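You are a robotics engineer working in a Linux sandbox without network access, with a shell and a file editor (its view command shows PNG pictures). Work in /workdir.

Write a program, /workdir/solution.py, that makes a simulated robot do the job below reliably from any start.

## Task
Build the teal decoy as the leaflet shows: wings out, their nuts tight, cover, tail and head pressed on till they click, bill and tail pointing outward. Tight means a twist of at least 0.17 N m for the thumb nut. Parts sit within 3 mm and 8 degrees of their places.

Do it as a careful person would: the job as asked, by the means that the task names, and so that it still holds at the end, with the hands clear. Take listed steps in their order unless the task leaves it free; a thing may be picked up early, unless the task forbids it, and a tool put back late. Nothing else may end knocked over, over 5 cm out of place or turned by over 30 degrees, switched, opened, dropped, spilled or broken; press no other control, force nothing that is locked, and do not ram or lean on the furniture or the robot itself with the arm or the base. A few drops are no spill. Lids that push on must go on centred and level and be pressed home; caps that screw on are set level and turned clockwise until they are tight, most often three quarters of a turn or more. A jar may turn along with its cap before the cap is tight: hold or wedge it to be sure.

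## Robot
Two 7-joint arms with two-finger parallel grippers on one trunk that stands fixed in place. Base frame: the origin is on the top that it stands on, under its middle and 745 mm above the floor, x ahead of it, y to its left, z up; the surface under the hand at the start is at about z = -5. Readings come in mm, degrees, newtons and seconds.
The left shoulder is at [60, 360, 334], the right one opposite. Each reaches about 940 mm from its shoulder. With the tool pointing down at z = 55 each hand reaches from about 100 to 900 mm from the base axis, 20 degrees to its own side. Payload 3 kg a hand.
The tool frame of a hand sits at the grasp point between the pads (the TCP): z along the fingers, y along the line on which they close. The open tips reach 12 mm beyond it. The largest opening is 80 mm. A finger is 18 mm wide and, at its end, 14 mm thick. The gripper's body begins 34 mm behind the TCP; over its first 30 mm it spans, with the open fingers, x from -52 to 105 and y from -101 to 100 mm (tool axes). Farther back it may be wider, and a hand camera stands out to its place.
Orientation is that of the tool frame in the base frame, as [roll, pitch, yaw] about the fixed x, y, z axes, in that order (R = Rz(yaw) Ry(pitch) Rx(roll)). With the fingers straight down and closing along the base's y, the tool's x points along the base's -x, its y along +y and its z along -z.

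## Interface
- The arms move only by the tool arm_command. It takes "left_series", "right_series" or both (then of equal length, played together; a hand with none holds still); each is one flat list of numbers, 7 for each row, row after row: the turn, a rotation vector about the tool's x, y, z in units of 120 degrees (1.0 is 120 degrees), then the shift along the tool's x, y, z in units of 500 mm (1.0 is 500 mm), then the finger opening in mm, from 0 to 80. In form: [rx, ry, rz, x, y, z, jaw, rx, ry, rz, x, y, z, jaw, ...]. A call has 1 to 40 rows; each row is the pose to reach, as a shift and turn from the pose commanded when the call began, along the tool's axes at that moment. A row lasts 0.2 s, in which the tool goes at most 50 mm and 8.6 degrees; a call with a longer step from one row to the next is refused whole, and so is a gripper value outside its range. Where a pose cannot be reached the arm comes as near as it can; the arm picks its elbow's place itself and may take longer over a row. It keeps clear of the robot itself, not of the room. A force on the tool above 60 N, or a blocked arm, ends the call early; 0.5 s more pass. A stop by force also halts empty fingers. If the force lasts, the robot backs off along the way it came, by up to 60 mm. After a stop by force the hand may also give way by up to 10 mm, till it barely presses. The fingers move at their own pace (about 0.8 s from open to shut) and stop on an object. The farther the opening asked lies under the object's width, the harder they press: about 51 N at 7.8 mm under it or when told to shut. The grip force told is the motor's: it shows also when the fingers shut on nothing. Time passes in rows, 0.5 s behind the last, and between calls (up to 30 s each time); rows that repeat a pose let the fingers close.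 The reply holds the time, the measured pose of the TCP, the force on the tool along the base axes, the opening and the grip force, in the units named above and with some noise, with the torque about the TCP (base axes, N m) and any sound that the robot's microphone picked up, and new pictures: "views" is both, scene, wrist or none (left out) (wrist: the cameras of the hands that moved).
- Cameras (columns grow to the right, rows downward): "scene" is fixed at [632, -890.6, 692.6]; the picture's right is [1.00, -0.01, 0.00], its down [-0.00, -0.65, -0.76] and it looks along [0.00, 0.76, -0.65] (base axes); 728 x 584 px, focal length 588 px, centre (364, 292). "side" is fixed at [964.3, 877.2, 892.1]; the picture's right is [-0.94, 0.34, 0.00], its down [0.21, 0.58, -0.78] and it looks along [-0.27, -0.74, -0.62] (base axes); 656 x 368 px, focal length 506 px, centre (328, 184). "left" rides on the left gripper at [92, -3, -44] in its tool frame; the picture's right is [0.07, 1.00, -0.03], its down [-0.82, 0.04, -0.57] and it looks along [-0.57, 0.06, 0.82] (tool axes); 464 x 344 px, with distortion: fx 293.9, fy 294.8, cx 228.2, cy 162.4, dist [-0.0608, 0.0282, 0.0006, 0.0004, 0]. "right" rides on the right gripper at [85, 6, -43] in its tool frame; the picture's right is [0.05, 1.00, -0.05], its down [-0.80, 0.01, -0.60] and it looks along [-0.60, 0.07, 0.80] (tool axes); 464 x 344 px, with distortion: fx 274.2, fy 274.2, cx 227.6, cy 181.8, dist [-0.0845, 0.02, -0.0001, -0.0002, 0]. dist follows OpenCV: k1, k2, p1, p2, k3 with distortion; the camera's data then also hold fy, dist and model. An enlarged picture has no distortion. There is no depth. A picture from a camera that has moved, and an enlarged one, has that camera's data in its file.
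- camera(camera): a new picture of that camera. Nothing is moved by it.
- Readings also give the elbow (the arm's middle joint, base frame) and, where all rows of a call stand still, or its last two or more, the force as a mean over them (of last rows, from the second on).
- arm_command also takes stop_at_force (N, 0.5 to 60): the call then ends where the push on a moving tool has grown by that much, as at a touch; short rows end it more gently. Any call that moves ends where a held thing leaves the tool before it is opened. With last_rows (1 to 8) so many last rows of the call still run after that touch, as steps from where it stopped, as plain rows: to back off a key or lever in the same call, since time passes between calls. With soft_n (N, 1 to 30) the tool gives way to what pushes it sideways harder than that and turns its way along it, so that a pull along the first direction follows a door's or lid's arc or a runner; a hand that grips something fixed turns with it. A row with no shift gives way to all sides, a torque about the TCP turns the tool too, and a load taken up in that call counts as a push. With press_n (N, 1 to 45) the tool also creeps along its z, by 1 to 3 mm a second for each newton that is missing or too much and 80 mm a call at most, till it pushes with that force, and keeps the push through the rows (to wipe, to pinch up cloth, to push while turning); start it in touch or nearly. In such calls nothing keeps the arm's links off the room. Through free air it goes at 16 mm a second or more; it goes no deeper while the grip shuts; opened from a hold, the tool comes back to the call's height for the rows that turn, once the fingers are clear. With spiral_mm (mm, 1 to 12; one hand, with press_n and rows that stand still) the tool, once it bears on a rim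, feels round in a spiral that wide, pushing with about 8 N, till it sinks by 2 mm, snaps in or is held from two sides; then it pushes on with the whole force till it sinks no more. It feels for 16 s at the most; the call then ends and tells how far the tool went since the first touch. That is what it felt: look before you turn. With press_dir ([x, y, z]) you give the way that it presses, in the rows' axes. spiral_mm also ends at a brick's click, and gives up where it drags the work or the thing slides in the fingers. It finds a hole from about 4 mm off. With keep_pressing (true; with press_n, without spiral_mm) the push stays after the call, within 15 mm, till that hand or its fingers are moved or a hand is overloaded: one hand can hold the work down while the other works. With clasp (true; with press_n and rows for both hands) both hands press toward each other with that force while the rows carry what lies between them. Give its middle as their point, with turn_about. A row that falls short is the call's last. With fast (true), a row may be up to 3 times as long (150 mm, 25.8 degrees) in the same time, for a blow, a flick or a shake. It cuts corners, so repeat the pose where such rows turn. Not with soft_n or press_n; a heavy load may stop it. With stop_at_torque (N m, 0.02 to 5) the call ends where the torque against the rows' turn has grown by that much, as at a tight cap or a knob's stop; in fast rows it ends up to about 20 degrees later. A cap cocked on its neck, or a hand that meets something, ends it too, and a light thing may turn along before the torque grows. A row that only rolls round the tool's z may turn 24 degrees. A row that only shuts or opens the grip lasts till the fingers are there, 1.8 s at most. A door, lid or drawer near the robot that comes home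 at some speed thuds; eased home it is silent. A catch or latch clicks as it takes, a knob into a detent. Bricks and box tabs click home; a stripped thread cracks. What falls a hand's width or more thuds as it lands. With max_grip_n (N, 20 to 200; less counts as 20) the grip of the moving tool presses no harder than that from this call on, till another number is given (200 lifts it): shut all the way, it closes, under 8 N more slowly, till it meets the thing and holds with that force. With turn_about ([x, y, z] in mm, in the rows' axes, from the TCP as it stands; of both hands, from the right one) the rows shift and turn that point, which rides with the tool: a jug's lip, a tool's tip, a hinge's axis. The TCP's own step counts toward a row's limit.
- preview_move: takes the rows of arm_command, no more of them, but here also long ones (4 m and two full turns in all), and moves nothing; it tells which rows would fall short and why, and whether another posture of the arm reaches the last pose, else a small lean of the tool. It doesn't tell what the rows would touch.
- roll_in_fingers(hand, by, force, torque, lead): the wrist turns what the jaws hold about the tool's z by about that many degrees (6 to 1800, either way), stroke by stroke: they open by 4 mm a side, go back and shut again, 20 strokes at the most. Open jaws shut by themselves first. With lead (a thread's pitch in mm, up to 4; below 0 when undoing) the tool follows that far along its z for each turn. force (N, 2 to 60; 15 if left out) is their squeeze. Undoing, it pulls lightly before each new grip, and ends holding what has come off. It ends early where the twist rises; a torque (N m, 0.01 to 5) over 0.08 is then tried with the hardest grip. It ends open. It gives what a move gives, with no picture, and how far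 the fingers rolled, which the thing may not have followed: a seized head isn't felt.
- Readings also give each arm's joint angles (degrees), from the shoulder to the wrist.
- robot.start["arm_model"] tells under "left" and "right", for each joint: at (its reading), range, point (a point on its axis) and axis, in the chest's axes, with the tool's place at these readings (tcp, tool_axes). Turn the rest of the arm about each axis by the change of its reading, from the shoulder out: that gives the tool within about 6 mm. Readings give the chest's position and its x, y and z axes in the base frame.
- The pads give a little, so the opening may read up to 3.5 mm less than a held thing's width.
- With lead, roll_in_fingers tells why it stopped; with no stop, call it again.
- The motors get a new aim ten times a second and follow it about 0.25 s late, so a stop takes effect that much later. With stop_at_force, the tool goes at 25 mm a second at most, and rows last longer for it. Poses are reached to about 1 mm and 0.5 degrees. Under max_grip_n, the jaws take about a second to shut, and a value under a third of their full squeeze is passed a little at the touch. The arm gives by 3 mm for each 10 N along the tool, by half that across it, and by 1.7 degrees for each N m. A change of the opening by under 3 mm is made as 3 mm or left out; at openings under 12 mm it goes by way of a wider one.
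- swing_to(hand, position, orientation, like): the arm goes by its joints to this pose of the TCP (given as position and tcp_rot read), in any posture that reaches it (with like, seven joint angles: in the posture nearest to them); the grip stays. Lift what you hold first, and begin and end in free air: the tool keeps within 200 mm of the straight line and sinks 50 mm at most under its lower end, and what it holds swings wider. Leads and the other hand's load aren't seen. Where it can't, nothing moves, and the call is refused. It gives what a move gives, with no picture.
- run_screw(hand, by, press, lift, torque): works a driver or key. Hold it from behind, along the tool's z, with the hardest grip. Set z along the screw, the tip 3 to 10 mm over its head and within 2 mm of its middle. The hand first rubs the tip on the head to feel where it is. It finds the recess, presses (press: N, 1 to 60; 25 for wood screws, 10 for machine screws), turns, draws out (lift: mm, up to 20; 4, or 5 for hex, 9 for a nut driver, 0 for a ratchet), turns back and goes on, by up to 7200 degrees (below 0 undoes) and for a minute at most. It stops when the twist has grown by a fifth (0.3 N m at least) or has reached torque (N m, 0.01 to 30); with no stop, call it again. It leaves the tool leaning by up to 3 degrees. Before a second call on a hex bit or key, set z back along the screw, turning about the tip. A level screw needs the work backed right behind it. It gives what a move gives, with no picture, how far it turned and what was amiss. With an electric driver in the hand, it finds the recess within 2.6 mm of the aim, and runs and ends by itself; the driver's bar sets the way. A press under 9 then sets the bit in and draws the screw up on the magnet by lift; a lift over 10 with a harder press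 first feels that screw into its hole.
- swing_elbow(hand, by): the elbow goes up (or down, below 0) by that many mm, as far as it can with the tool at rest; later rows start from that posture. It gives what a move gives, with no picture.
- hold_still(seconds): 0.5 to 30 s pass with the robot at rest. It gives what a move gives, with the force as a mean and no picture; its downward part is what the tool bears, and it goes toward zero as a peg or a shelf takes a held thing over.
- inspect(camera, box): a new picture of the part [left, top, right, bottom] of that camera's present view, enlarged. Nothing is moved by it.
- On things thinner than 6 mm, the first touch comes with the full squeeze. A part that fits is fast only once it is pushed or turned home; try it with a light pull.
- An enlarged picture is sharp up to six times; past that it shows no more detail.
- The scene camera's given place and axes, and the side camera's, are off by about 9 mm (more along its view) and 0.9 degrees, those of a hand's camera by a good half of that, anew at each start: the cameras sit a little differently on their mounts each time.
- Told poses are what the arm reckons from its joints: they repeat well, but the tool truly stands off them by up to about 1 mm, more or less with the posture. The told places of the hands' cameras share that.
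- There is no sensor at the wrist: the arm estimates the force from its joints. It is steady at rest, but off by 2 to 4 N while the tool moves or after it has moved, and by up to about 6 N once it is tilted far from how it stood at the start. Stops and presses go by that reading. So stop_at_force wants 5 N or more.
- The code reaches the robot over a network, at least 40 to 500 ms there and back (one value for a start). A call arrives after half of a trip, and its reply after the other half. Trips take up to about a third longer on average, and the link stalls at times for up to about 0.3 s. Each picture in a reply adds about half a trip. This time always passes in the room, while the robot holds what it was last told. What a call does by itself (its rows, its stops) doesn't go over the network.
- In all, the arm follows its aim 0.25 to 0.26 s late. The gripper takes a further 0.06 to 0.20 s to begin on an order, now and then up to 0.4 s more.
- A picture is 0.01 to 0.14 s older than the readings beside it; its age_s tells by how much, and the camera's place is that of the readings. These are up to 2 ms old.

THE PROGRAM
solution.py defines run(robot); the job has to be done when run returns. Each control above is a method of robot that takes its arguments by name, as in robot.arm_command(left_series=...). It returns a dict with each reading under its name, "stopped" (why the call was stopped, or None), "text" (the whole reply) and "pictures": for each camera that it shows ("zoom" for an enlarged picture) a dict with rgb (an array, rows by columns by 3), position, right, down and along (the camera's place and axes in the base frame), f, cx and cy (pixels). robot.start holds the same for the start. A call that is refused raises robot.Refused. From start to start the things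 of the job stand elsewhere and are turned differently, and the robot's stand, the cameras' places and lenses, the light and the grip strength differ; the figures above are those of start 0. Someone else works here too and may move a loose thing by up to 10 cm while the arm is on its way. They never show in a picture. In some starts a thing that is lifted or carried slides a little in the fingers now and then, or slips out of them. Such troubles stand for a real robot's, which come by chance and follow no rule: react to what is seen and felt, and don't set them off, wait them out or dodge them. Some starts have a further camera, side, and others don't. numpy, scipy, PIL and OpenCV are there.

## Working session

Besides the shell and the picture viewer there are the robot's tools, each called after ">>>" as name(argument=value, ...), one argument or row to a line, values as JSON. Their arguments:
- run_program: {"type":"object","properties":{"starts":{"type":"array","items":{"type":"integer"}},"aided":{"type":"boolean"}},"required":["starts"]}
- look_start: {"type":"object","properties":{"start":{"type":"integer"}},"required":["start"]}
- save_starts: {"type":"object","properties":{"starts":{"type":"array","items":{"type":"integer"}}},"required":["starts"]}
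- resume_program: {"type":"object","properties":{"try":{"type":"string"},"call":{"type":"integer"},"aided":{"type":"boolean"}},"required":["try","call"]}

Start 0 reads:
time_s: 0.0
left_position: [622.4, 187.4, 342.9]
left_tcp_rot: [-180.0, 0.0, -180.0]
left_ft_force: [0.0, 0.0, 0.0]
left_wrist_torque: [0.0, 0.0, 0.0]
left_width: 79.9
left_finger_force: 0.1
left_joint angles: [10.8, 6.5, 6.5, 108.7, -0.8, 64.8, 17.6]
left_elbow: [174.1, 329.0, 639.1]
right_position: [509.6, -324.3, 301.9]
right_tcp_rot: [-180.0, 0.0, 179.9]
right_ft_force: [0.0, 0.0, 0.0]
right_wrist_torque: [0.0, 0.0, 0.0]
right_width: 79.9
right_finger_force: 0.0
right_joint angles: [-0.2, -14.5, 4.6, 139.3, 1.4, 55.1, 3.5]
right_elbow: [60.0, -353.2, 660.9]
chest position: [0.0, 0.0, 334.1]
chest axes: [[1.0, -0.0004, 0.0], [0.0004, 1.0, 0.0], [0.0, 0.0, 1.0]]
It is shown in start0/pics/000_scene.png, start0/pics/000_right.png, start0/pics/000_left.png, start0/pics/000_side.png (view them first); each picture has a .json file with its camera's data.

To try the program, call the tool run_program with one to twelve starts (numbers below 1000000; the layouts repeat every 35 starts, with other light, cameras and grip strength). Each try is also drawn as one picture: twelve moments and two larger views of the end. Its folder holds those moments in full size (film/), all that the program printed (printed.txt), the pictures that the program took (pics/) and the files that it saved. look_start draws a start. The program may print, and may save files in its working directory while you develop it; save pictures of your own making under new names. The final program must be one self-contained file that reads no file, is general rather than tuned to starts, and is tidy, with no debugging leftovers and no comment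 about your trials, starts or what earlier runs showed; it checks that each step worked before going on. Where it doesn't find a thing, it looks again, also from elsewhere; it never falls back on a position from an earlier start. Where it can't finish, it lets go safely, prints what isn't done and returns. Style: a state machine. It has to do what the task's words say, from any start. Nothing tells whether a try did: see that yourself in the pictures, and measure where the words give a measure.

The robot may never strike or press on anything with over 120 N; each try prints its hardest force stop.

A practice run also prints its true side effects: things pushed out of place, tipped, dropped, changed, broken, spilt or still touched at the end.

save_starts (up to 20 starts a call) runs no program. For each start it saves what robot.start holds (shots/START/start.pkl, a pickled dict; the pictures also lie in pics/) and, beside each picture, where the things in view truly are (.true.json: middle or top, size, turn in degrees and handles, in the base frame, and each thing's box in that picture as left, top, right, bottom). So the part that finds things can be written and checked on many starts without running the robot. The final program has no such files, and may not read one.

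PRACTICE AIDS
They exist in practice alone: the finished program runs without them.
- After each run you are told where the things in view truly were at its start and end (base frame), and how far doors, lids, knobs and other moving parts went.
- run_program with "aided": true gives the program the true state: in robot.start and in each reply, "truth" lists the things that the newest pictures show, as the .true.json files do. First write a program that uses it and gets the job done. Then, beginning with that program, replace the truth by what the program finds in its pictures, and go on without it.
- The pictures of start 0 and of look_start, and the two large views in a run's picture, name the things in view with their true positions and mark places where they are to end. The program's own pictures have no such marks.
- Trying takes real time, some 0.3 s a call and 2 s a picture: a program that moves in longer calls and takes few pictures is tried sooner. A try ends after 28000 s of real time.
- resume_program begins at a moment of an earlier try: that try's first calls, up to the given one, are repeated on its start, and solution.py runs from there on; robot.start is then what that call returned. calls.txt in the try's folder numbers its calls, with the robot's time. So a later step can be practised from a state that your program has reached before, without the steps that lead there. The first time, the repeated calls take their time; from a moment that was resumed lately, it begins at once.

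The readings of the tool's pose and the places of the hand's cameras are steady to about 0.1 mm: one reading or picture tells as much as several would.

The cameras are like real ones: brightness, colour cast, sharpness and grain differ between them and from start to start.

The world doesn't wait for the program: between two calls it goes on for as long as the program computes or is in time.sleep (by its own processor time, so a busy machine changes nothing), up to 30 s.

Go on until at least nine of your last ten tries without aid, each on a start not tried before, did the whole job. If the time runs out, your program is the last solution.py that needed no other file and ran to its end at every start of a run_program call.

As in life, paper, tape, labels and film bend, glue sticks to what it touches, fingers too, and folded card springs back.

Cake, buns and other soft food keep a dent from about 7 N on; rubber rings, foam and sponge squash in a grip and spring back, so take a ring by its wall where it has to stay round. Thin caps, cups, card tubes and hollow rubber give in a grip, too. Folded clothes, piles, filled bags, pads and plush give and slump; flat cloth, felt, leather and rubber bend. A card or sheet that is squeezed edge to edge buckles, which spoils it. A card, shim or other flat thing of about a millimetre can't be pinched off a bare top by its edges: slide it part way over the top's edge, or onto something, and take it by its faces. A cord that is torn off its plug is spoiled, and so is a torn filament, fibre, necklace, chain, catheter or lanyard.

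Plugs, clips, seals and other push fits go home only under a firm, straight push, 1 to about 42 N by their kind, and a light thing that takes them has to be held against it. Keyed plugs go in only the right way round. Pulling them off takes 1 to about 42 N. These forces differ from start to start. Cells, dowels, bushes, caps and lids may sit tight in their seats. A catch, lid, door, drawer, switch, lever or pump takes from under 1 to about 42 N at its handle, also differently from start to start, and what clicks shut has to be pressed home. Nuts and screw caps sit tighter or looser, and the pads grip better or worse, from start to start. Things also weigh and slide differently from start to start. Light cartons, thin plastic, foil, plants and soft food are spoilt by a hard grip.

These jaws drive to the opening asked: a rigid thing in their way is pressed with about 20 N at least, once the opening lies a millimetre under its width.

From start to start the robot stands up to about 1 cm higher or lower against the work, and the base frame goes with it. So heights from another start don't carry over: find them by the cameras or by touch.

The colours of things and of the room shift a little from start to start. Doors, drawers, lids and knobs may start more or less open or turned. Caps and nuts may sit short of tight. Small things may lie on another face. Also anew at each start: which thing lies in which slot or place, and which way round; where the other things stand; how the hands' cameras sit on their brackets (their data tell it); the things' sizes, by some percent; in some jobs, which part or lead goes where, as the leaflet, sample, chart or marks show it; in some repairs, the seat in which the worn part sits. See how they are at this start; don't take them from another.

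```bash
cd /workdir && ls -laR . | head -50 && cat start0/pics/*.json | head -100; nproc; free -g
```

```text
.:
total 16
drwxr-xr-x  4 agent agent 4096 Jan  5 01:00 .
drwxr-xr-x 22 root  root  4096 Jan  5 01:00 ..
drwxr-xr-x  2 agent agent 4096 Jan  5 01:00 pics
drwxr-xr-x  3 agent agent 4096 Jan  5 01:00 start0

./pics:
total 8
drwxr-xr-x 2 agent agent 4096 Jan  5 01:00 .
drwxr-xr-x 4 agent agent 4096 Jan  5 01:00 ..

./start0:
total 12
drwxr-xr-x 3 agent agent 4096 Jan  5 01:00 .
drwxr-xr-x 4 agent agent 4096 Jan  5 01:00 ..
drwxr-xr-x 2 agent agent 4096 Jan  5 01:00 pics

./start0/pics:
total 1500
drwxr-xr-x 2 agent agent   4096 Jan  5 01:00 .
drwxr-xr-x 3 agent agent   4096 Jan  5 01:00 ..
-rw-r--r-- 1 agent agent    272 Jan  1  1970 000_left.json
-rw-r--r-- 1 agent agent 220798 Jan  1  1970 000_left.png
-rw-r--r-- 1 agent agent    273 Jan  1  1970 000_right.json
-rw-r--r-- 1 agent agent 200734 Jan  1  1970 000_right.png
-rw-r--r-- 1 agent agent    192 Jan  1  1970 000_scene.json
-rw-r--r-- 1 agent agent 659121 Jan  1  1970 000_scene.png
-rw-r--r-- 1 agent agent    194 Jan  1  1970 000_side.json
-rw-r--r-- 1 agent agent 422463 Jan  1  1970 000_side.png
{"position": [529.7, 185.8, 386.9], "right": [-0.0728, 0.997, 0.0257], "down": [0.8199, 0.0451, 0.5708], "along": [0.5679, 0.0627, -0.8207], "f": 293.9, "cx": 228.2, "cy": 162.4, "fy": 294.8, "dist": [-0.0608, 0.0282, 0.0006, 0.0004, 0], "model": "radial", "age_s": 0.131}{"position": [424.7, -317.5, 345.0], "right": [-0.0466, 0.9978, 0.0459], "down": [0.7978, 0.0096, 0.6028], "along": [0.601, 0.0647, -0.7966], "f": 274.2, "cx": 227.6, "cy": 181.8, "fy": 274.2, "dist": [-0.0845, 0.02, -0.0001, -0.0002, 0], "model": "radial", "age_s": 0.118}{"position": [632.0, -890.6, 692.6], "right": [1.0, -0.0061, 0.0], "down": [-0.004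, -0.6547, -0.7559], "along": [0.0046, 0.7558, -0.6547], "f": 588.0, "cx": 364.0, "cy": 292.0, "age_s": 0.109}{"position": [964.3, 877.2, 892.1], "right": [-0.9392, 0.3433, 0.0], "down": [0.2132, 0.5833, -0.7838], "along": [-0.269, -0.7361, -0.6211], "f": 505.5, "cx": 328.0, "cy": 184.0, "age_s": 0.118}2
               total        used        free      shared  buff/cache   available
Mem:               3           0           3           0           0           3
Swap:              0           0           0
```

View /workdir/start0/pics/000_scene.png

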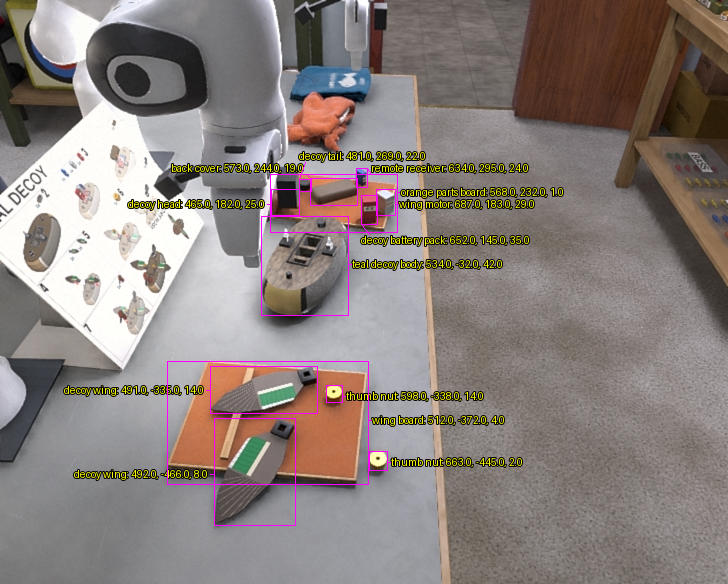

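View /workdir/start0/pics/000_right.png

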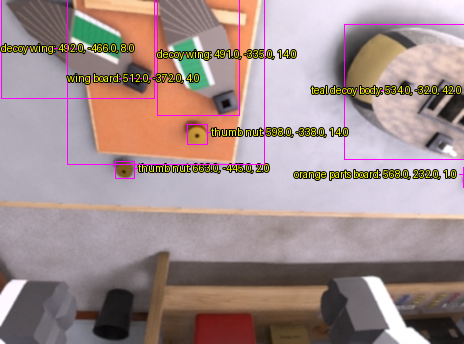

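View /workdir/start0/pics/000_left.png

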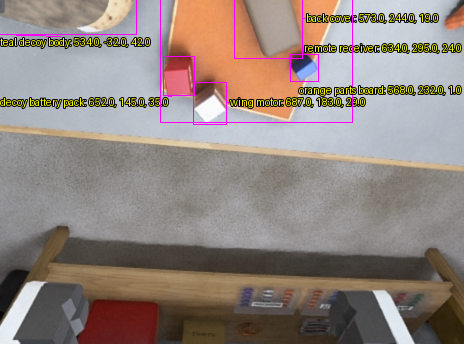

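View /workdir/start0/pics/000_side.png

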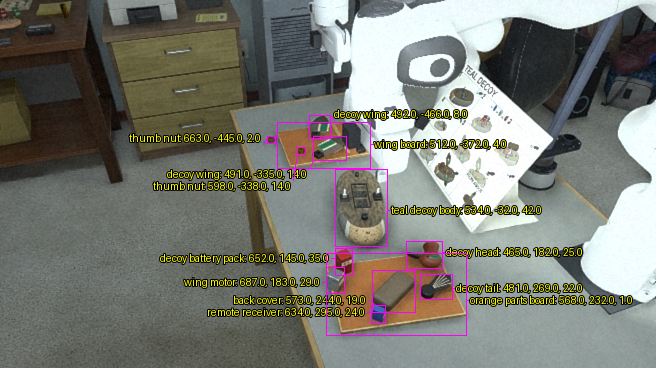

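>>> save_starts(
  starts=[0,1,2,3,4,5,6,7,8,9,10,11,12,13,14,15,16,17,18,19],
)

```text
shots/0: start.pkl, pics/000_scene.true.json, pics/000_right.true.json, pics/000_left.true.json, pics/000_side.true.json
shots/1: start.pkl, pics/000_scene.true.json, pics/000_right.true.json, pics/000_left.true.json, pics/000_side.true.json
shots/2: start.pkl, pics/000_scene.true.json, pics/000_right.true.json, pics/000_left.true.json, pics/000_side.true.json
shots/3: start.pkl, pics/000_scene.true.json, pics/000_right.true.json, pics/000_left.true.json, pics/000_side.true.json
shots/4: start.pkl, pics/000_scene.true.json, pics/000_right.true.json, pics/000_left.true.json, pics/000_side.true.json
shots/5: start.pkl, pics/000_scene.true.json, pics/000_right.true.json, pics/000_left.true.json, pics/000_side.true.json
shots/6: start.pkl, pics/000_scene.true.json, pics/000_right.true.json, pics/000_left.true.json, pics/000_side.true.json
shots/7: start.pkl, pics/000_scene.true.json, pics/000_right.true.json, pics/000_left.true.json, pics/000_side.true.json
shots/8: start.pkl, pics/000_scene.true.json, pics/000_right.true.json, pics/000_left.true.json, pics/000_side.true.json
shots/9: start.pkl, pics/000_scene.true.json, pics/000_right.true.json, pics/000_left.true.json, pics/000_side.true.json
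shots/10: start.pkl, pics/000_scene.true.json, pics/000_right.true.json, pics/000_left.true.json, pics/000_side.true.json
shots/11: start.pkl, pics/000_scene.true.json, pics/000_right.true.json, pics/000_left.true.json, pics/000_side.true.json
shots/12: start.pkl, pics/000_scene.true.json, pics/000_right.true.json, pics/000_left.true.json, pics/000_side.true.json
shots/13: start.pkl, pics/000_scene.true.json, pics/000_right.true.json, pics/000_left.true.json, pics/000_side.true.json
shots/14: start.pkl, pics/000_scene.true.json, pics/000_right.true.json, pics/000_left.true.json, pics/000_side.true.json
shots/15: start.pkl, pics/000_scene.true.json, pics/000_right.true.json, pics/000_left.true.json, pics/000_side.true.json
shots/16: start.pkl, pics/000_scene.true.json, pics/000_right.true.json, pics/000_left.true.json, pics/000_side.true.json
shots/17: start.pkl, pics/000_scene.true.json, pics/000_right.true.json, pics/000_left.true.json, pics/000_side.true.json
shots/18: start.pkl, pics/000_scene.true.json, pics/000_right.true.json, pics/000_left.true.json, pics/000_side.true.json
shots/19: start.pkl, pics/000_scene.true.json, pics/000_right.true.json, pics/000_left.true.json, pics/000_side.true.json
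```

>>> look_start(
  start=1,
)

```text
time_s: 0.0
left_position: [477.2, 212.4, 334.1]
left_tcp_rot: [180.0, 0.0, -180.0]
left_ft_force: [0.0, 0.0, 0.0]
left_wrist_torque: [0.0, 0.0, 0.0]
left_width: 80.0
left_finger_force: 0.0
left_joint angles: [7.4, -18.5, 11.4, 137.8, 4.1, 60.3, 16.2]
left_elbow: [35.0, 346.9, 658.9]
right_position: [551.1, -240.3, 345.8]
right_tcp_rot: [-180.0, 0.1, 180.0]
right_ft_force: [0.0, 0.0, 0.0]
right_wrist_torque: [0.0, 0.0, 0.0]
right_width: 80.0
right_finger_force: 0.0
right_joint angles: [8.7, -7.8, 4.8, 125.5, 0.7, 62.2, 13.2]
right_elbow: [97.0, -347.1, 658.0]
chest position: [0.0, 0.1, 334.0]
chest axes: [[1.0, 0.0002, 0.0], [-0.0002, 1.0, 0.0], [0.0, 0.0, 1.0]]
pictures: runs/002_start1/pics/000_scene.png, runs/002_start1/pics/000_right.png, runs/002_start1/pics/000_left.png, runs/002_start1/pics/000_side.png
```

```bash
cd /workdir && ls shots/0 shots/0/pics; cat shots/0/pics/000_scene.true.json; echo; python3 -c "
import pickle
d=pickle.load(open('shots/0/start.pkl','rb'))
for k,v in d.items():
    if k!='pictures': print(k,':',v)
for k,v in d['pictures'].items():
    print(k,{a:(b.shape if a=='rgb' else b) for a,b in v.items()})
"; python3 -c "import cv2,scipy,numpy,sys;print(cv2.__version__,scipy.__version__,numpy.__version__,sys.version)"; pip list 2>/dev/null
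```

```text
shots/0:
pics
start.pkl

shots/0/pics:
000_left.json
000_left.png
000_left.true.json
000_right.json
000_right.png
000_right.true.json
000_scene.json
000_scene.png
000_scene.true.json
000_side.json
000_side.png
000_side.true.json
{"time_s": 0.0, "things": [{"name": "teal decoy body", "centre": [534.0, -32.0, 42.0], "size": [264.0, 128.0, 94.0], "yaw": -107.0, "tilt": 0, "foot_top_z": [-5.0, 89.0], "box": [261, 216, 348, 315]}, {"name": "decoy battery pack", "centre": [652.0, 145.0, 35.0], "size": [29.0, 27.0, 55.0], "yaw": 8.0, "tilt": 0, "foot_top_z": [7.0, 62.0], "box": [361, 195, 377, 224]}, {"name": "wing motor", "centre": [687.0, 183.0, 29.0], "size": [26.0, 32.0, 43.0], "yaw": 40.0, "tilt": 0, "foot_top_z": [7.0, 51.0], "box": [376, 189, 395, 215]}, {"name": "remote receiver", "centre": [634.0, 295.0, 24.0], "size": [13.0, 25.0, 34.0], "yaw": -137.0, "tilt": 0, "foot_top_z": [7.0, 41.0], "box": [356, 168, 367, 187]}, {"name": "decoy wing", "centre": [492.0, -466.0, 8.0], "size": [64.0, 165.0, 13.0], "yaw": 156.0, "tilt": 7, "foot_top_z": [-10.0, 25.0], "box": [214, 418, 295, 525]}, {"name": "decoy wing", "centre": [491.0, -335.0, 14.0], "size": [64.0, 165.0, 13.0], "yaw": -69.0, "tilt": 0, "foot_top_z": [7.0, 20.0], "box": [210, 366, 317, 413]}, {"name": "back cover", "centre": [573.0, 244.0, 19.0], "size": [102.0, 49.0, 23.0], "yaw": -152.0, "tilt": 0, "foot_top_z": [7.0, 30.0], "box": [310, 178, 357, 205]}, {"name": "thumb nut", "centre": [598.0, -338.0, 14.0], "size": [24.0, 24.0, 14.0], "yaw": 29.0, "tilt": 0, "foot_top_z": [7.0, 21.0], "box": [326, 385, 342, 402]}, {"name": "thumb nut", "centre": [663.0, -445.0, 2.0], "size": [24.0, 24.0, 14.0], "yaw": 87.0, "tilt": 0, "foot_top_z": [-5.0, 9.0], "box": [369, 451, 387, 470]}, {"name": "decoy tail",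 "centre": [481.0, 269.0, 22.0], "size": [77.0, 41.0, 30.0], "yaw": -172.0, "tilt": 0, "foot_top_z": [7.0, 37.0], "box": [299, 179, 311, 191]}, {"name": "decoy head", "centre": [465.0, 182.0, 25.0], "size": [83.0, 40.0, 61.0], "yaw": 153.0, "tilt": 93, "foot_top_z": [3.0, 46.0], "box": [271, 189, 299, 215]}, {"name": "wing board", "centre": [512.0, -372.0, 4.0], "size": [193.0, 261.0, 18.0], "yaw": 86.0, "tilt": 0, "foot_top_z": [-5.0, 13.0], "box": [167, 361, 368, 484]}, {"name": "orange parts board", "centre": [568.0, 232.0, 1.0], "size": [186.0, 272.0, 12.0], "yaw": 80.0, "tilt": 0, "foot_top_z": [-5.0, 7.0], "box": [270, 174, 397, 232]}]}
stopped : None
text : time_s: 0.0
left_position: [622.4, 187.4, 342.9]
left_tcp_rot: [-180.0, 0.0, -180.0]
left_ft_force: [0.0, 0.0, 0.0]
left_wrist_torque: [0.0, 0.0, 0.0]
left_width: 79.9
left_finger_force: 0.1
left_joint angles: [10.8, 6.5, 6.5, 108.7, -0.8, 64.8, 17.6]
left_elbow: [174.1, 329.0, 639.1]
right_position: [509.6, -324.3, 301.9]
right_tcp_rot: [-180.0, 0.0, 179.9]
right_ft_force: [0.0, 0.0, 0.0]
right_wrist_torque: [0.0, 0.0, 0.0]
right_width: 79.9
right_finger_force: 0.0
right_joint angles: [-0.2, -14.5, 4.6, 139.3, 1.4, 55.1, 3.5]
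right_elbow: [60.0, -353.2, 660.9]
chest position: [0.0, 0.0, 334.1]
chest axes: [[1.0, -0.0004, 0.0], [0.0004, 1.0, 0.0], [0.0, 0.0, 1.0]]
time_s : 0.0
left_position : [622.4, 187.4, 342.9]
left_tcp_rot : [-180.0, 0.0, -180.0]
left_ft_force : [0.0, 0.0, 0.0]
left_wrist_torque : [0.0, 0.0, 0.0]
left_width : 79.9
left_finger_force : 0.1
left_joint angles : [10.8, 6.5, 6.5, 108.7, -0.8, 64.8, 17.6]
left_elbow : [174.1, 329.0, 639.1]
right_position : [509.6, -324.3, 301.9]
right_tcp_rot : [-180.0, 0.0, 179.9]
right_ft_force : [0.0, 0.0, 0.0]
right_wrist_torque : [0.0, 0.0, 0.0]
right_width : 79.9
right_finger_force : 0.0
right_joint angles : [-0.2, -14.5, 4.6, 139.3, 1.4, 55.1, 3.5]
right_elbow : [60.0, -353.2, 660.9]
chest position : [0.0, 0.0, 334.1]
chest axes : [[1.0, -0.0004, 0.0], [0.0004, 1.0, 0.0], [0.0, 0.0, 1.0]]
arm_model : {'left': {'at': [10.79, 6.5, 6.48, 108.71, -0.77, 64.85, 17.59], 'range': [[-164.0, 164.0], [-99.0, 99.0], [-164.0, 164.0], [6.0, 174.0], [-164.0, 164.0], [-33.0, 179.0], [-209.0, 119.0]], 'point': [[60.0, 360.0, 0.0], [60.0, 360.0, 0.0], [95.1, 353.3, 314.0], [173.4, 328.9, 304.7], [538.5, 214.5, 216.1], [538.5, 214.5, 216.1], [622.4, 187.9, 109.1]], 'axis': [[0.0, 0.0, -1.0], [0.1872, 0.9823, 0.0], [-0.1111, 0.0212, -0.9936], [0.2962, 0.955, -0.0128], [-0.8628, 0.2733, 0.4253], [0.3017, 0.9534, -0.0005], [0.0004, 0.0004, 1.0]], 'slides': [False, False, False, False, False, False, False], 'tcp': [622.3, 187.9, 9.1], 'tool_axes': [[-1.0, -0.0006, 0.0004], [-0.0006, 1.0, -0.0004], [-0.0004, -0.0004, -1.0]]}, 'right': {'at': [-0.17, -14.49, 4.6, 139.3, 1.39, 55.14, 3.52], 'range': [[-164.0, 164.0], [-99.0, 99.0], [-164.0, 164.0], [6.0, 174.0], [-164.0, 164.0], [-33.0, 179.0], [-209.0, 119.0]], 'point': [[60.0, -360.0, 0.0], [60.0, -360.0, 0.0],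 [-19.1, -359.8, 306.0], [60.6, -353.4, 326.6], [422.0, -329.4, 174.9], [422.0, -329.4, 174.9], [509.9, -324.0, 67.9]], 'axis': [[0.0, 0.0, 1.0], [0.003, 1.0, 0.0], [-0.2502, 0.0008, 0.9682], [-0.0746, 0.997, -0.0201], [0.8192, 0.0498, -0.5713], [-0.0609, 0.9981, -0.0002], [0.0003, -0.0002, -1.0]], 'slides': [False, False, False, False, False, False, False], 'tcp': [509.9, -324.1, -32.1], 'tool_axes': [[-1.0, 0.0005, -0.0003], [0.0005, 1.0, -0.0002], [0.0003, -0.0002, -1.0]]}}
scene {'position': array([ 632. , -890.6,  692.6]), 'right': array([ 1.    , -0.0061,  0.    ]), 'down': array([-0.004 , -0.6547, -0.7559]), 'along': array([ 0.0046,  0.7558, -0.6547]), 'f': 588.0, 'cx': 364.0, 'cy': 292.0, 'age_s': 0.109, 'rgb': (584, 728, 3)}
right {'position': array([ 424.7, -317.5,  345. ]), 'right': array([-0.0466,  0.9978,  0.0459]), 'down': array([0.7978, 0.0096, 0.6028]), 'along': array([ 0.601 ,  0.0647, -0.7966]), 'f': 274.2, 'cx': 227.6, 'cy': 181.8, 'fy': 274.2, 'dist': array([-0.0845,  0.02  , -0.0001, -0.0002,  0.    ]), 'model': 'radial', 'age_s': 0.118, 'rgb': (344, 464, 3)}
left {'position': array([529.7, 185.8, 386.9]), 'right': array([-0.0728,  0.997 ,  0.0257]), 'down': array([0.8199, 0.0451, 0.5708]), 'along': array([ 0.5679,  0.0627, -0.8207]), 'f': 293.9, 'cx': 228.2, 'cy': 162.4, 'fy': 294.8, 'dist': array([-0.0608,  0.0282,  0.0006,  0.0004,  0.    ]), 'model': 'radial', 'age_s': 0.131, 'rgb': (344, 464, 3)}
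side {'position': array([964.3, 877.2, 892.1]), 'right': array([-0.9392,  0.3433,  0.    ]), 'down': array([ 0.2132,  0.5833, -0.7838]), 'along': array([-0.269 , -0.7361, -0.6211]), 'f': 505.5, 'cx': 328.0, 'cy': 184.0, 'age_s': 0.118, 'rgb': (368, 656, 3)}
4.12.0 1.16.1 2.3.5 3.13.15 (main, Aug  5 2026, 12:25:43) [GCC 15.3.0]
```

View /workdir/runs/002_start1/pics/000_scene.png

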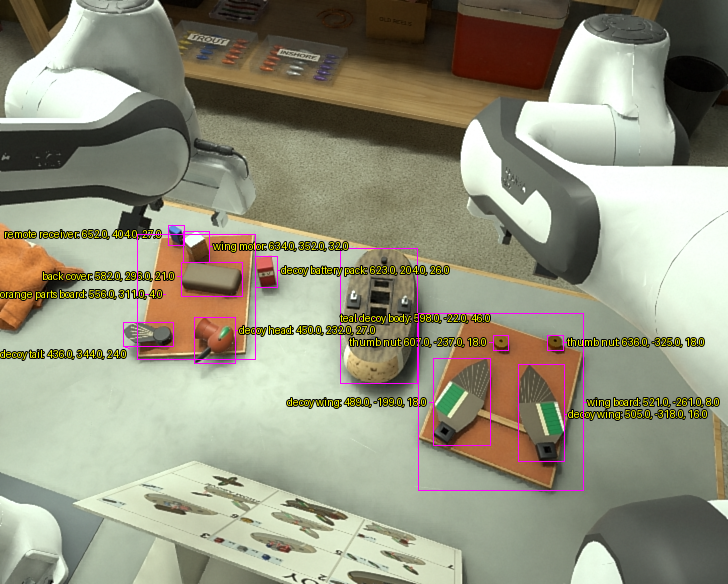

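>>> save_starts(
  starts=[20,21,22,23,24,25,26,27,28,29,30,31,32,33,34,35,36,37,38,39],
)

```text
shots/20: start.pkl, pics/000_scene.true.json, pics/000_right.true.json, pics/000_left.true.json, pics/000_side.true.json
shots/21: start.pkl, pics/000_scene.true.json, pics/000_right.true.json, pics/000_left.true.json, pics/000_side.true.json
shots/22: start.pkl, pics/000_scene.true.json, pics/000_right.true.json, pics/000_left.true.json, pics/000_side.true.json
shots/23: start.pkl, pics/000_scene.true.json, pics/000_right.true.json, pics/000_left.true.json, pics/000_side.true.json
shots/24: start.pkl, pics/000_scene.true.json, pics/000_right.true.json, pics/000_left.true.json, pics/000_side.true.json
shots/25: start.pkl, pics/000_scene.true.json, pics/000_right.true.json, pics/000_left.true.json, pics/000_side.true.json
shots/26: start.pkl, pics/000_scene.true.json, pics/000_right.true.json, pics/000_left.true.json, pics/000_side.true.json
shots/27: start.pkl, pics/000_scene.true.json, pics/000_right.true.json, pics/000_left.true.json, pics/000_side.true.json
shots/28: start.pkl, pics/000_scene.true.json, pics/000_right.true.json, pics/000_left.true.json, pics/000_side.true.json
shots/29: start.pkl, pics/000_scene.true.json, pics/000_right.true.json, pics/000_left.true.json, pics/000_side.true.json
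shots/30: start.pkl, pics/000_scene.true.json, pics/000_right.true.json, pics/000_left.true.json, pics/000_side.true.json
shots/31: start.pkl, pics/000_scene.true.json, pics/000_right.true.json, pics/000_left.true.json, pics/000_side.true.json
shots/32: start.pkl, pics/000_scene.true.json, pics/000_right.true.json, pics/000_left.true.json, pics/000_side.true.json
shots/33: start.pkl, pics/000_scene.true.json, pics/000_right.true.json, pics/000_left.true.json, pics/000_side.true.json
shots/34: start.pkl, pics/000_scene.true.json, pics/000_right.true.json, pics/000_left.true.json, pics/000_side.true.json
shots/35: start.pkl, pics/000_scene.true.json, pics/000_right.true.json, pics/000_left.true.json, pics/000_side.true.json
shots/36: start.pkl, pics/000_scene.true.json, pics/000_right.true.json, pics/000_left.true.json, pics/000_side.true.json
shots/37: start.pkl, pics/000_scene.true.json, pics/000_right.true.json, pics/000_left.true.json, pics/000_side.true.json
shots/38: start.pkl, pics/000_scene.true.json, pics/000_right.true.json, pics/000_left.true.json, pics/000_side.true.json
shots/39: start.pkl, pics/000_scene.true.json, pics/000_right.true.json, pics/000_left.true.json, pics/000_side.true.json
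```

```bash
cd /workdir && mkdir -p tmp dev && cat > dev/montage.py <<'E'
import sys,cv2,numpy as np
def montage(files,out,cols=3,w=640,labels=None):
    ims=[]
    for i,f in enumerate(files):
        im=cv2.imread(f) if isinstance(f,str) else f
        im=cv2.resize(im,(w,int(im.shape[0]*w/im.shape[1])),interpolation=cv2.INTER_AREA if w<im.shape[1] else cv2.INTER_CUBIC)
        lab=labels[i] if labels else (f[-40:] if isinstance(f,str) else str(i))
        cv2.putText(im,lab,(4,14),0,0.45,(0,255,255),1)
        ims.append(im)
    h=max(i.shape[0] for i in ims)
    rows=(len(ims)+cols-1)//cols
    M=np.zeros((rows*h,cols*w,3),np.uint8)
    for i,im in enumerate(ims):
        M[(i//cols)*h:(i//cols)*h+im.shape[0],(i%cols)*w:(i%cols+1)*w]=im
    cv2.imwrite(out,M)
if __name__=='__main__':
    montage(sys.argv[4:],sys.argv[1],int(sys.argv[2]),int(sys.argv[3]))
E
python3 dev/montage.py tmp/m1.png 3 660 $(for i in 2 3 4 5 6 7 8 9 10; do echo shots/$i/pics/000_scene.png; done)
```

```text
(no output)
```

View /workdir/tmp/m1.png

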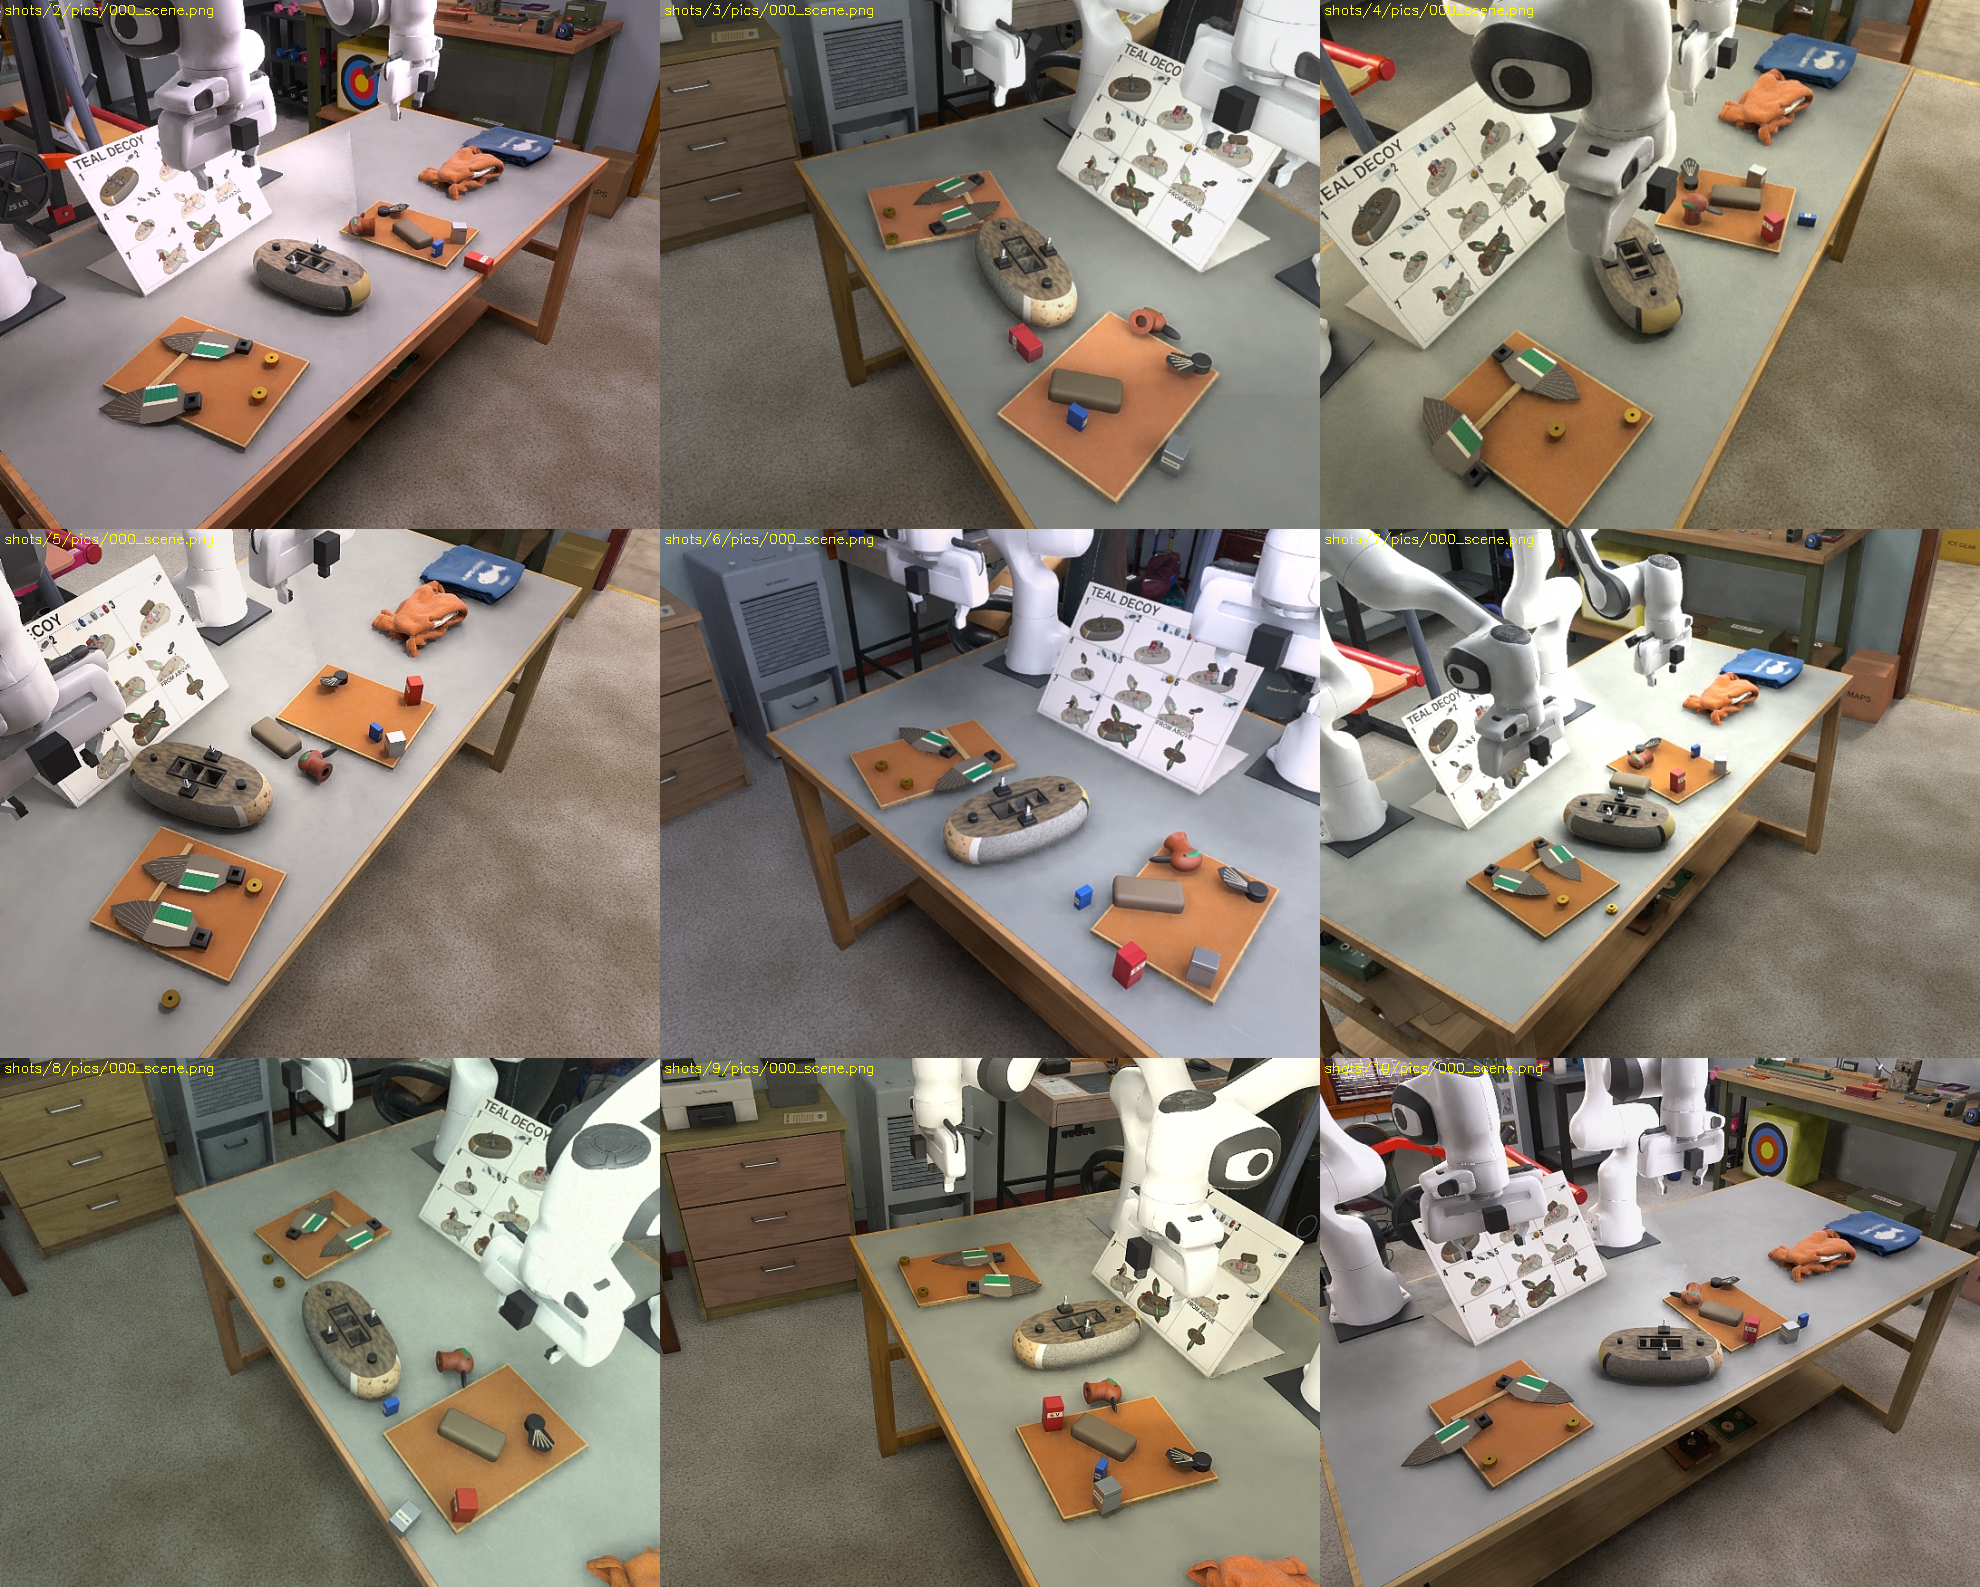

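```bash
cd /workdir && cat > dev/tab.py <<'E'
import json,glob,collections,numpy as np
def truth(s):
    th={}
    for f in glob.glob(f'shots/{s}/pics/*.true.json'):
        for t in json.load(open(f))['things']:
            th[(t['name'],tuple(t['centre']))]=t
    return list(th.values())
if __name__=='__main__':
    by=collections.defaultdict(list)
    for s in range(40):
        for t in truth(s): by[t['name']].append((s,t))
    for n,l in by.items():
        C=np.array([t['centre'] for s,t in l]);S=np.array([t['size'] for s,t in l])
        print(n,len(l),'min',C.min(0),'max',C.max(0),'size',S.min(0),S.max(0))
        print('   tilts',[(s,t['tilt']) for s,t in l if t['tilt']!=0])
        print('   keys',set(k for s,t in l for k in t))
    print([(s,t['centre'],t['yaw'],t['size'][0]) for s,t in by['teal decoy body']])
E
python3 dev/tab.py
```

```text
teal decoy body 40 min [446. -83.  38.] max [687. 115.  49.] size [259. 126.  92.] [280. 136. 100.]
   tilts []
   keys {'centre', 'name', 'yaw', 'foot_top_z', 'tilt', 'box', 'size'}
decoy battery pack 40 min [556. 135.   5.] max [812. 495.  40.] size [29. 27. 54.] [31. 29. 58.]
   tilts [(2, 90), (3, 90), (26, 90), (27, 90), (37, 90), (38, 90)]
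   keys {'centre', 'name', 'yaw', 'foot_top_z', 'tilt', 'box', 'size'}
wing motor 40 min [547. 169.   5.] max [773. 492.  35.] size [26. 31. 42.] [28. 34. 46.]
   tilts [(8, 90), (22, 90), (23, 90)]
   keys {'centre', 'name', 'yaw', 'foot_top_z', 'tilt', 'box', 'size'}
remote receiver 40 min [549. 198.  -1.] max [752. 480.  29.] size [13. 24. 33.] [14. 26. 36.]
   tilts [(4, 90), (14, 90), (39, 90)]
   keys {'centre', 'name', 'yaw', 'foot_top_z', 'tilt', 'box', 'size'}
decoy wing 80 min [ 392. -466.   -3.] max [715. -62.  19.] size [ 63. 162.  13.] [ 68. 175.  14.]
   tilts [(0, 7), (1, 3), (2, 16), (3, 3), (4, 22), (6, 4), (7, 3), (8, 3), (9, 3), (9, 16), (10, 7), (10, 3), (12, 5), (13, 3), (13, 7), (14, 1), (14, 2), (15, 1), (15, 1), (16, 18), (17, 3), (18, 3), (18, 3), (19, 10), (20, 1), (21, 1), (24, 8), (24, 1), (25, 1), (26, 7), (26, 5), (27, 7), (27, 9), (28, 10), (29, 4), (31, 4), (32, 3), (33, 5), (35, 7), (36, 3), (37, 16), (38, 3), (39, 22)]
   keys {'centre', 'name', 'yaw', 'foot_top_z', 'tilt', 'box', 'size'}
back cover 40 min [478. 112.   3.] max [642. 392.  24.] size [100.  48.  22.] [108.  52.  24.]
   tilts [(7, 10)]
   keys {'centre', 'name', 'yaw', 'foot_top_z', 'tilt', 'box', 'size'}
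thumb nut 80 min [ 529. -459.   -2.] max [754. -91.  19.] size [23. 23. 14.] [25. 25. 15.]
   tilts [(7, 180), (12, 90), (13, 180), (18, 180), (25, 180), (32, 180)]
   keys {'centre', 'name', 'yaw', 'foot_top_z', 'tilt', 'box', 'size'}
decoy tail 40 min [381. 269.  18.] max [552. 465.  27.] size [75. 41. 29.] [81. 44. 31.]
   tilts []
   keys {'centre', 'name', 'yaw', 'foot_top_z', 'tilt', 'box', 'size'}
decoy head 40 min [418. 115.   9.] max [608. 371.  44.] size [82. 39. 60.] [88. 42. 65.]
   tilts [(0, 93), (1, 94), (2, 94), (3, 122), (5, 94), (6, 94), (7, 94), (8, 94), (9, 93), (10, 94), (11, 94), (13, 94), (14, 94), (15, 94), (16, 88), (17, 92), (18, 94), (19, 87), (20, 108), (21, 94), (22, 94), (23, 77), (25, 83), (26, 93), (27, 94), (28, 76), (29, 94), (30, 112), (31, 94), (32, 94), (34, 94), (35, 93), (36, 94), (37, 94), (38, 96)]
   keys {'centre', 'name', 'yaw', 'foot_top_z', 'tilt', 'box', 'size'}
wing board 40 min [ 488. -372.   -2.] max [ 616. -173.    9.] size [185. 250.  17.] [214. 291.  19.]
   tilts []
   keys {'centre', 'name', 'yaw', 'foot_top_z', 'tilt', 'box', 'size'}
orange parts board 39 min [509. 232.  -4.] max [620. 414.   6.] size [185. 251.  11.] [216. 292.  13.]
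   tilts []
   keys {'centre', 'name', 'yaw', 'foot_top_z', 'tilt', 'box', 'size'}Traceback (most recent call last):
  File "/workdir/dev/tab.py", line 13, in <module>
    C=np.array([t['centre'] for s,t in l]);S=np.array([t['size'] for s,t in l])
                                                       ~^^^^^^^^
KeyError: 'size'
```

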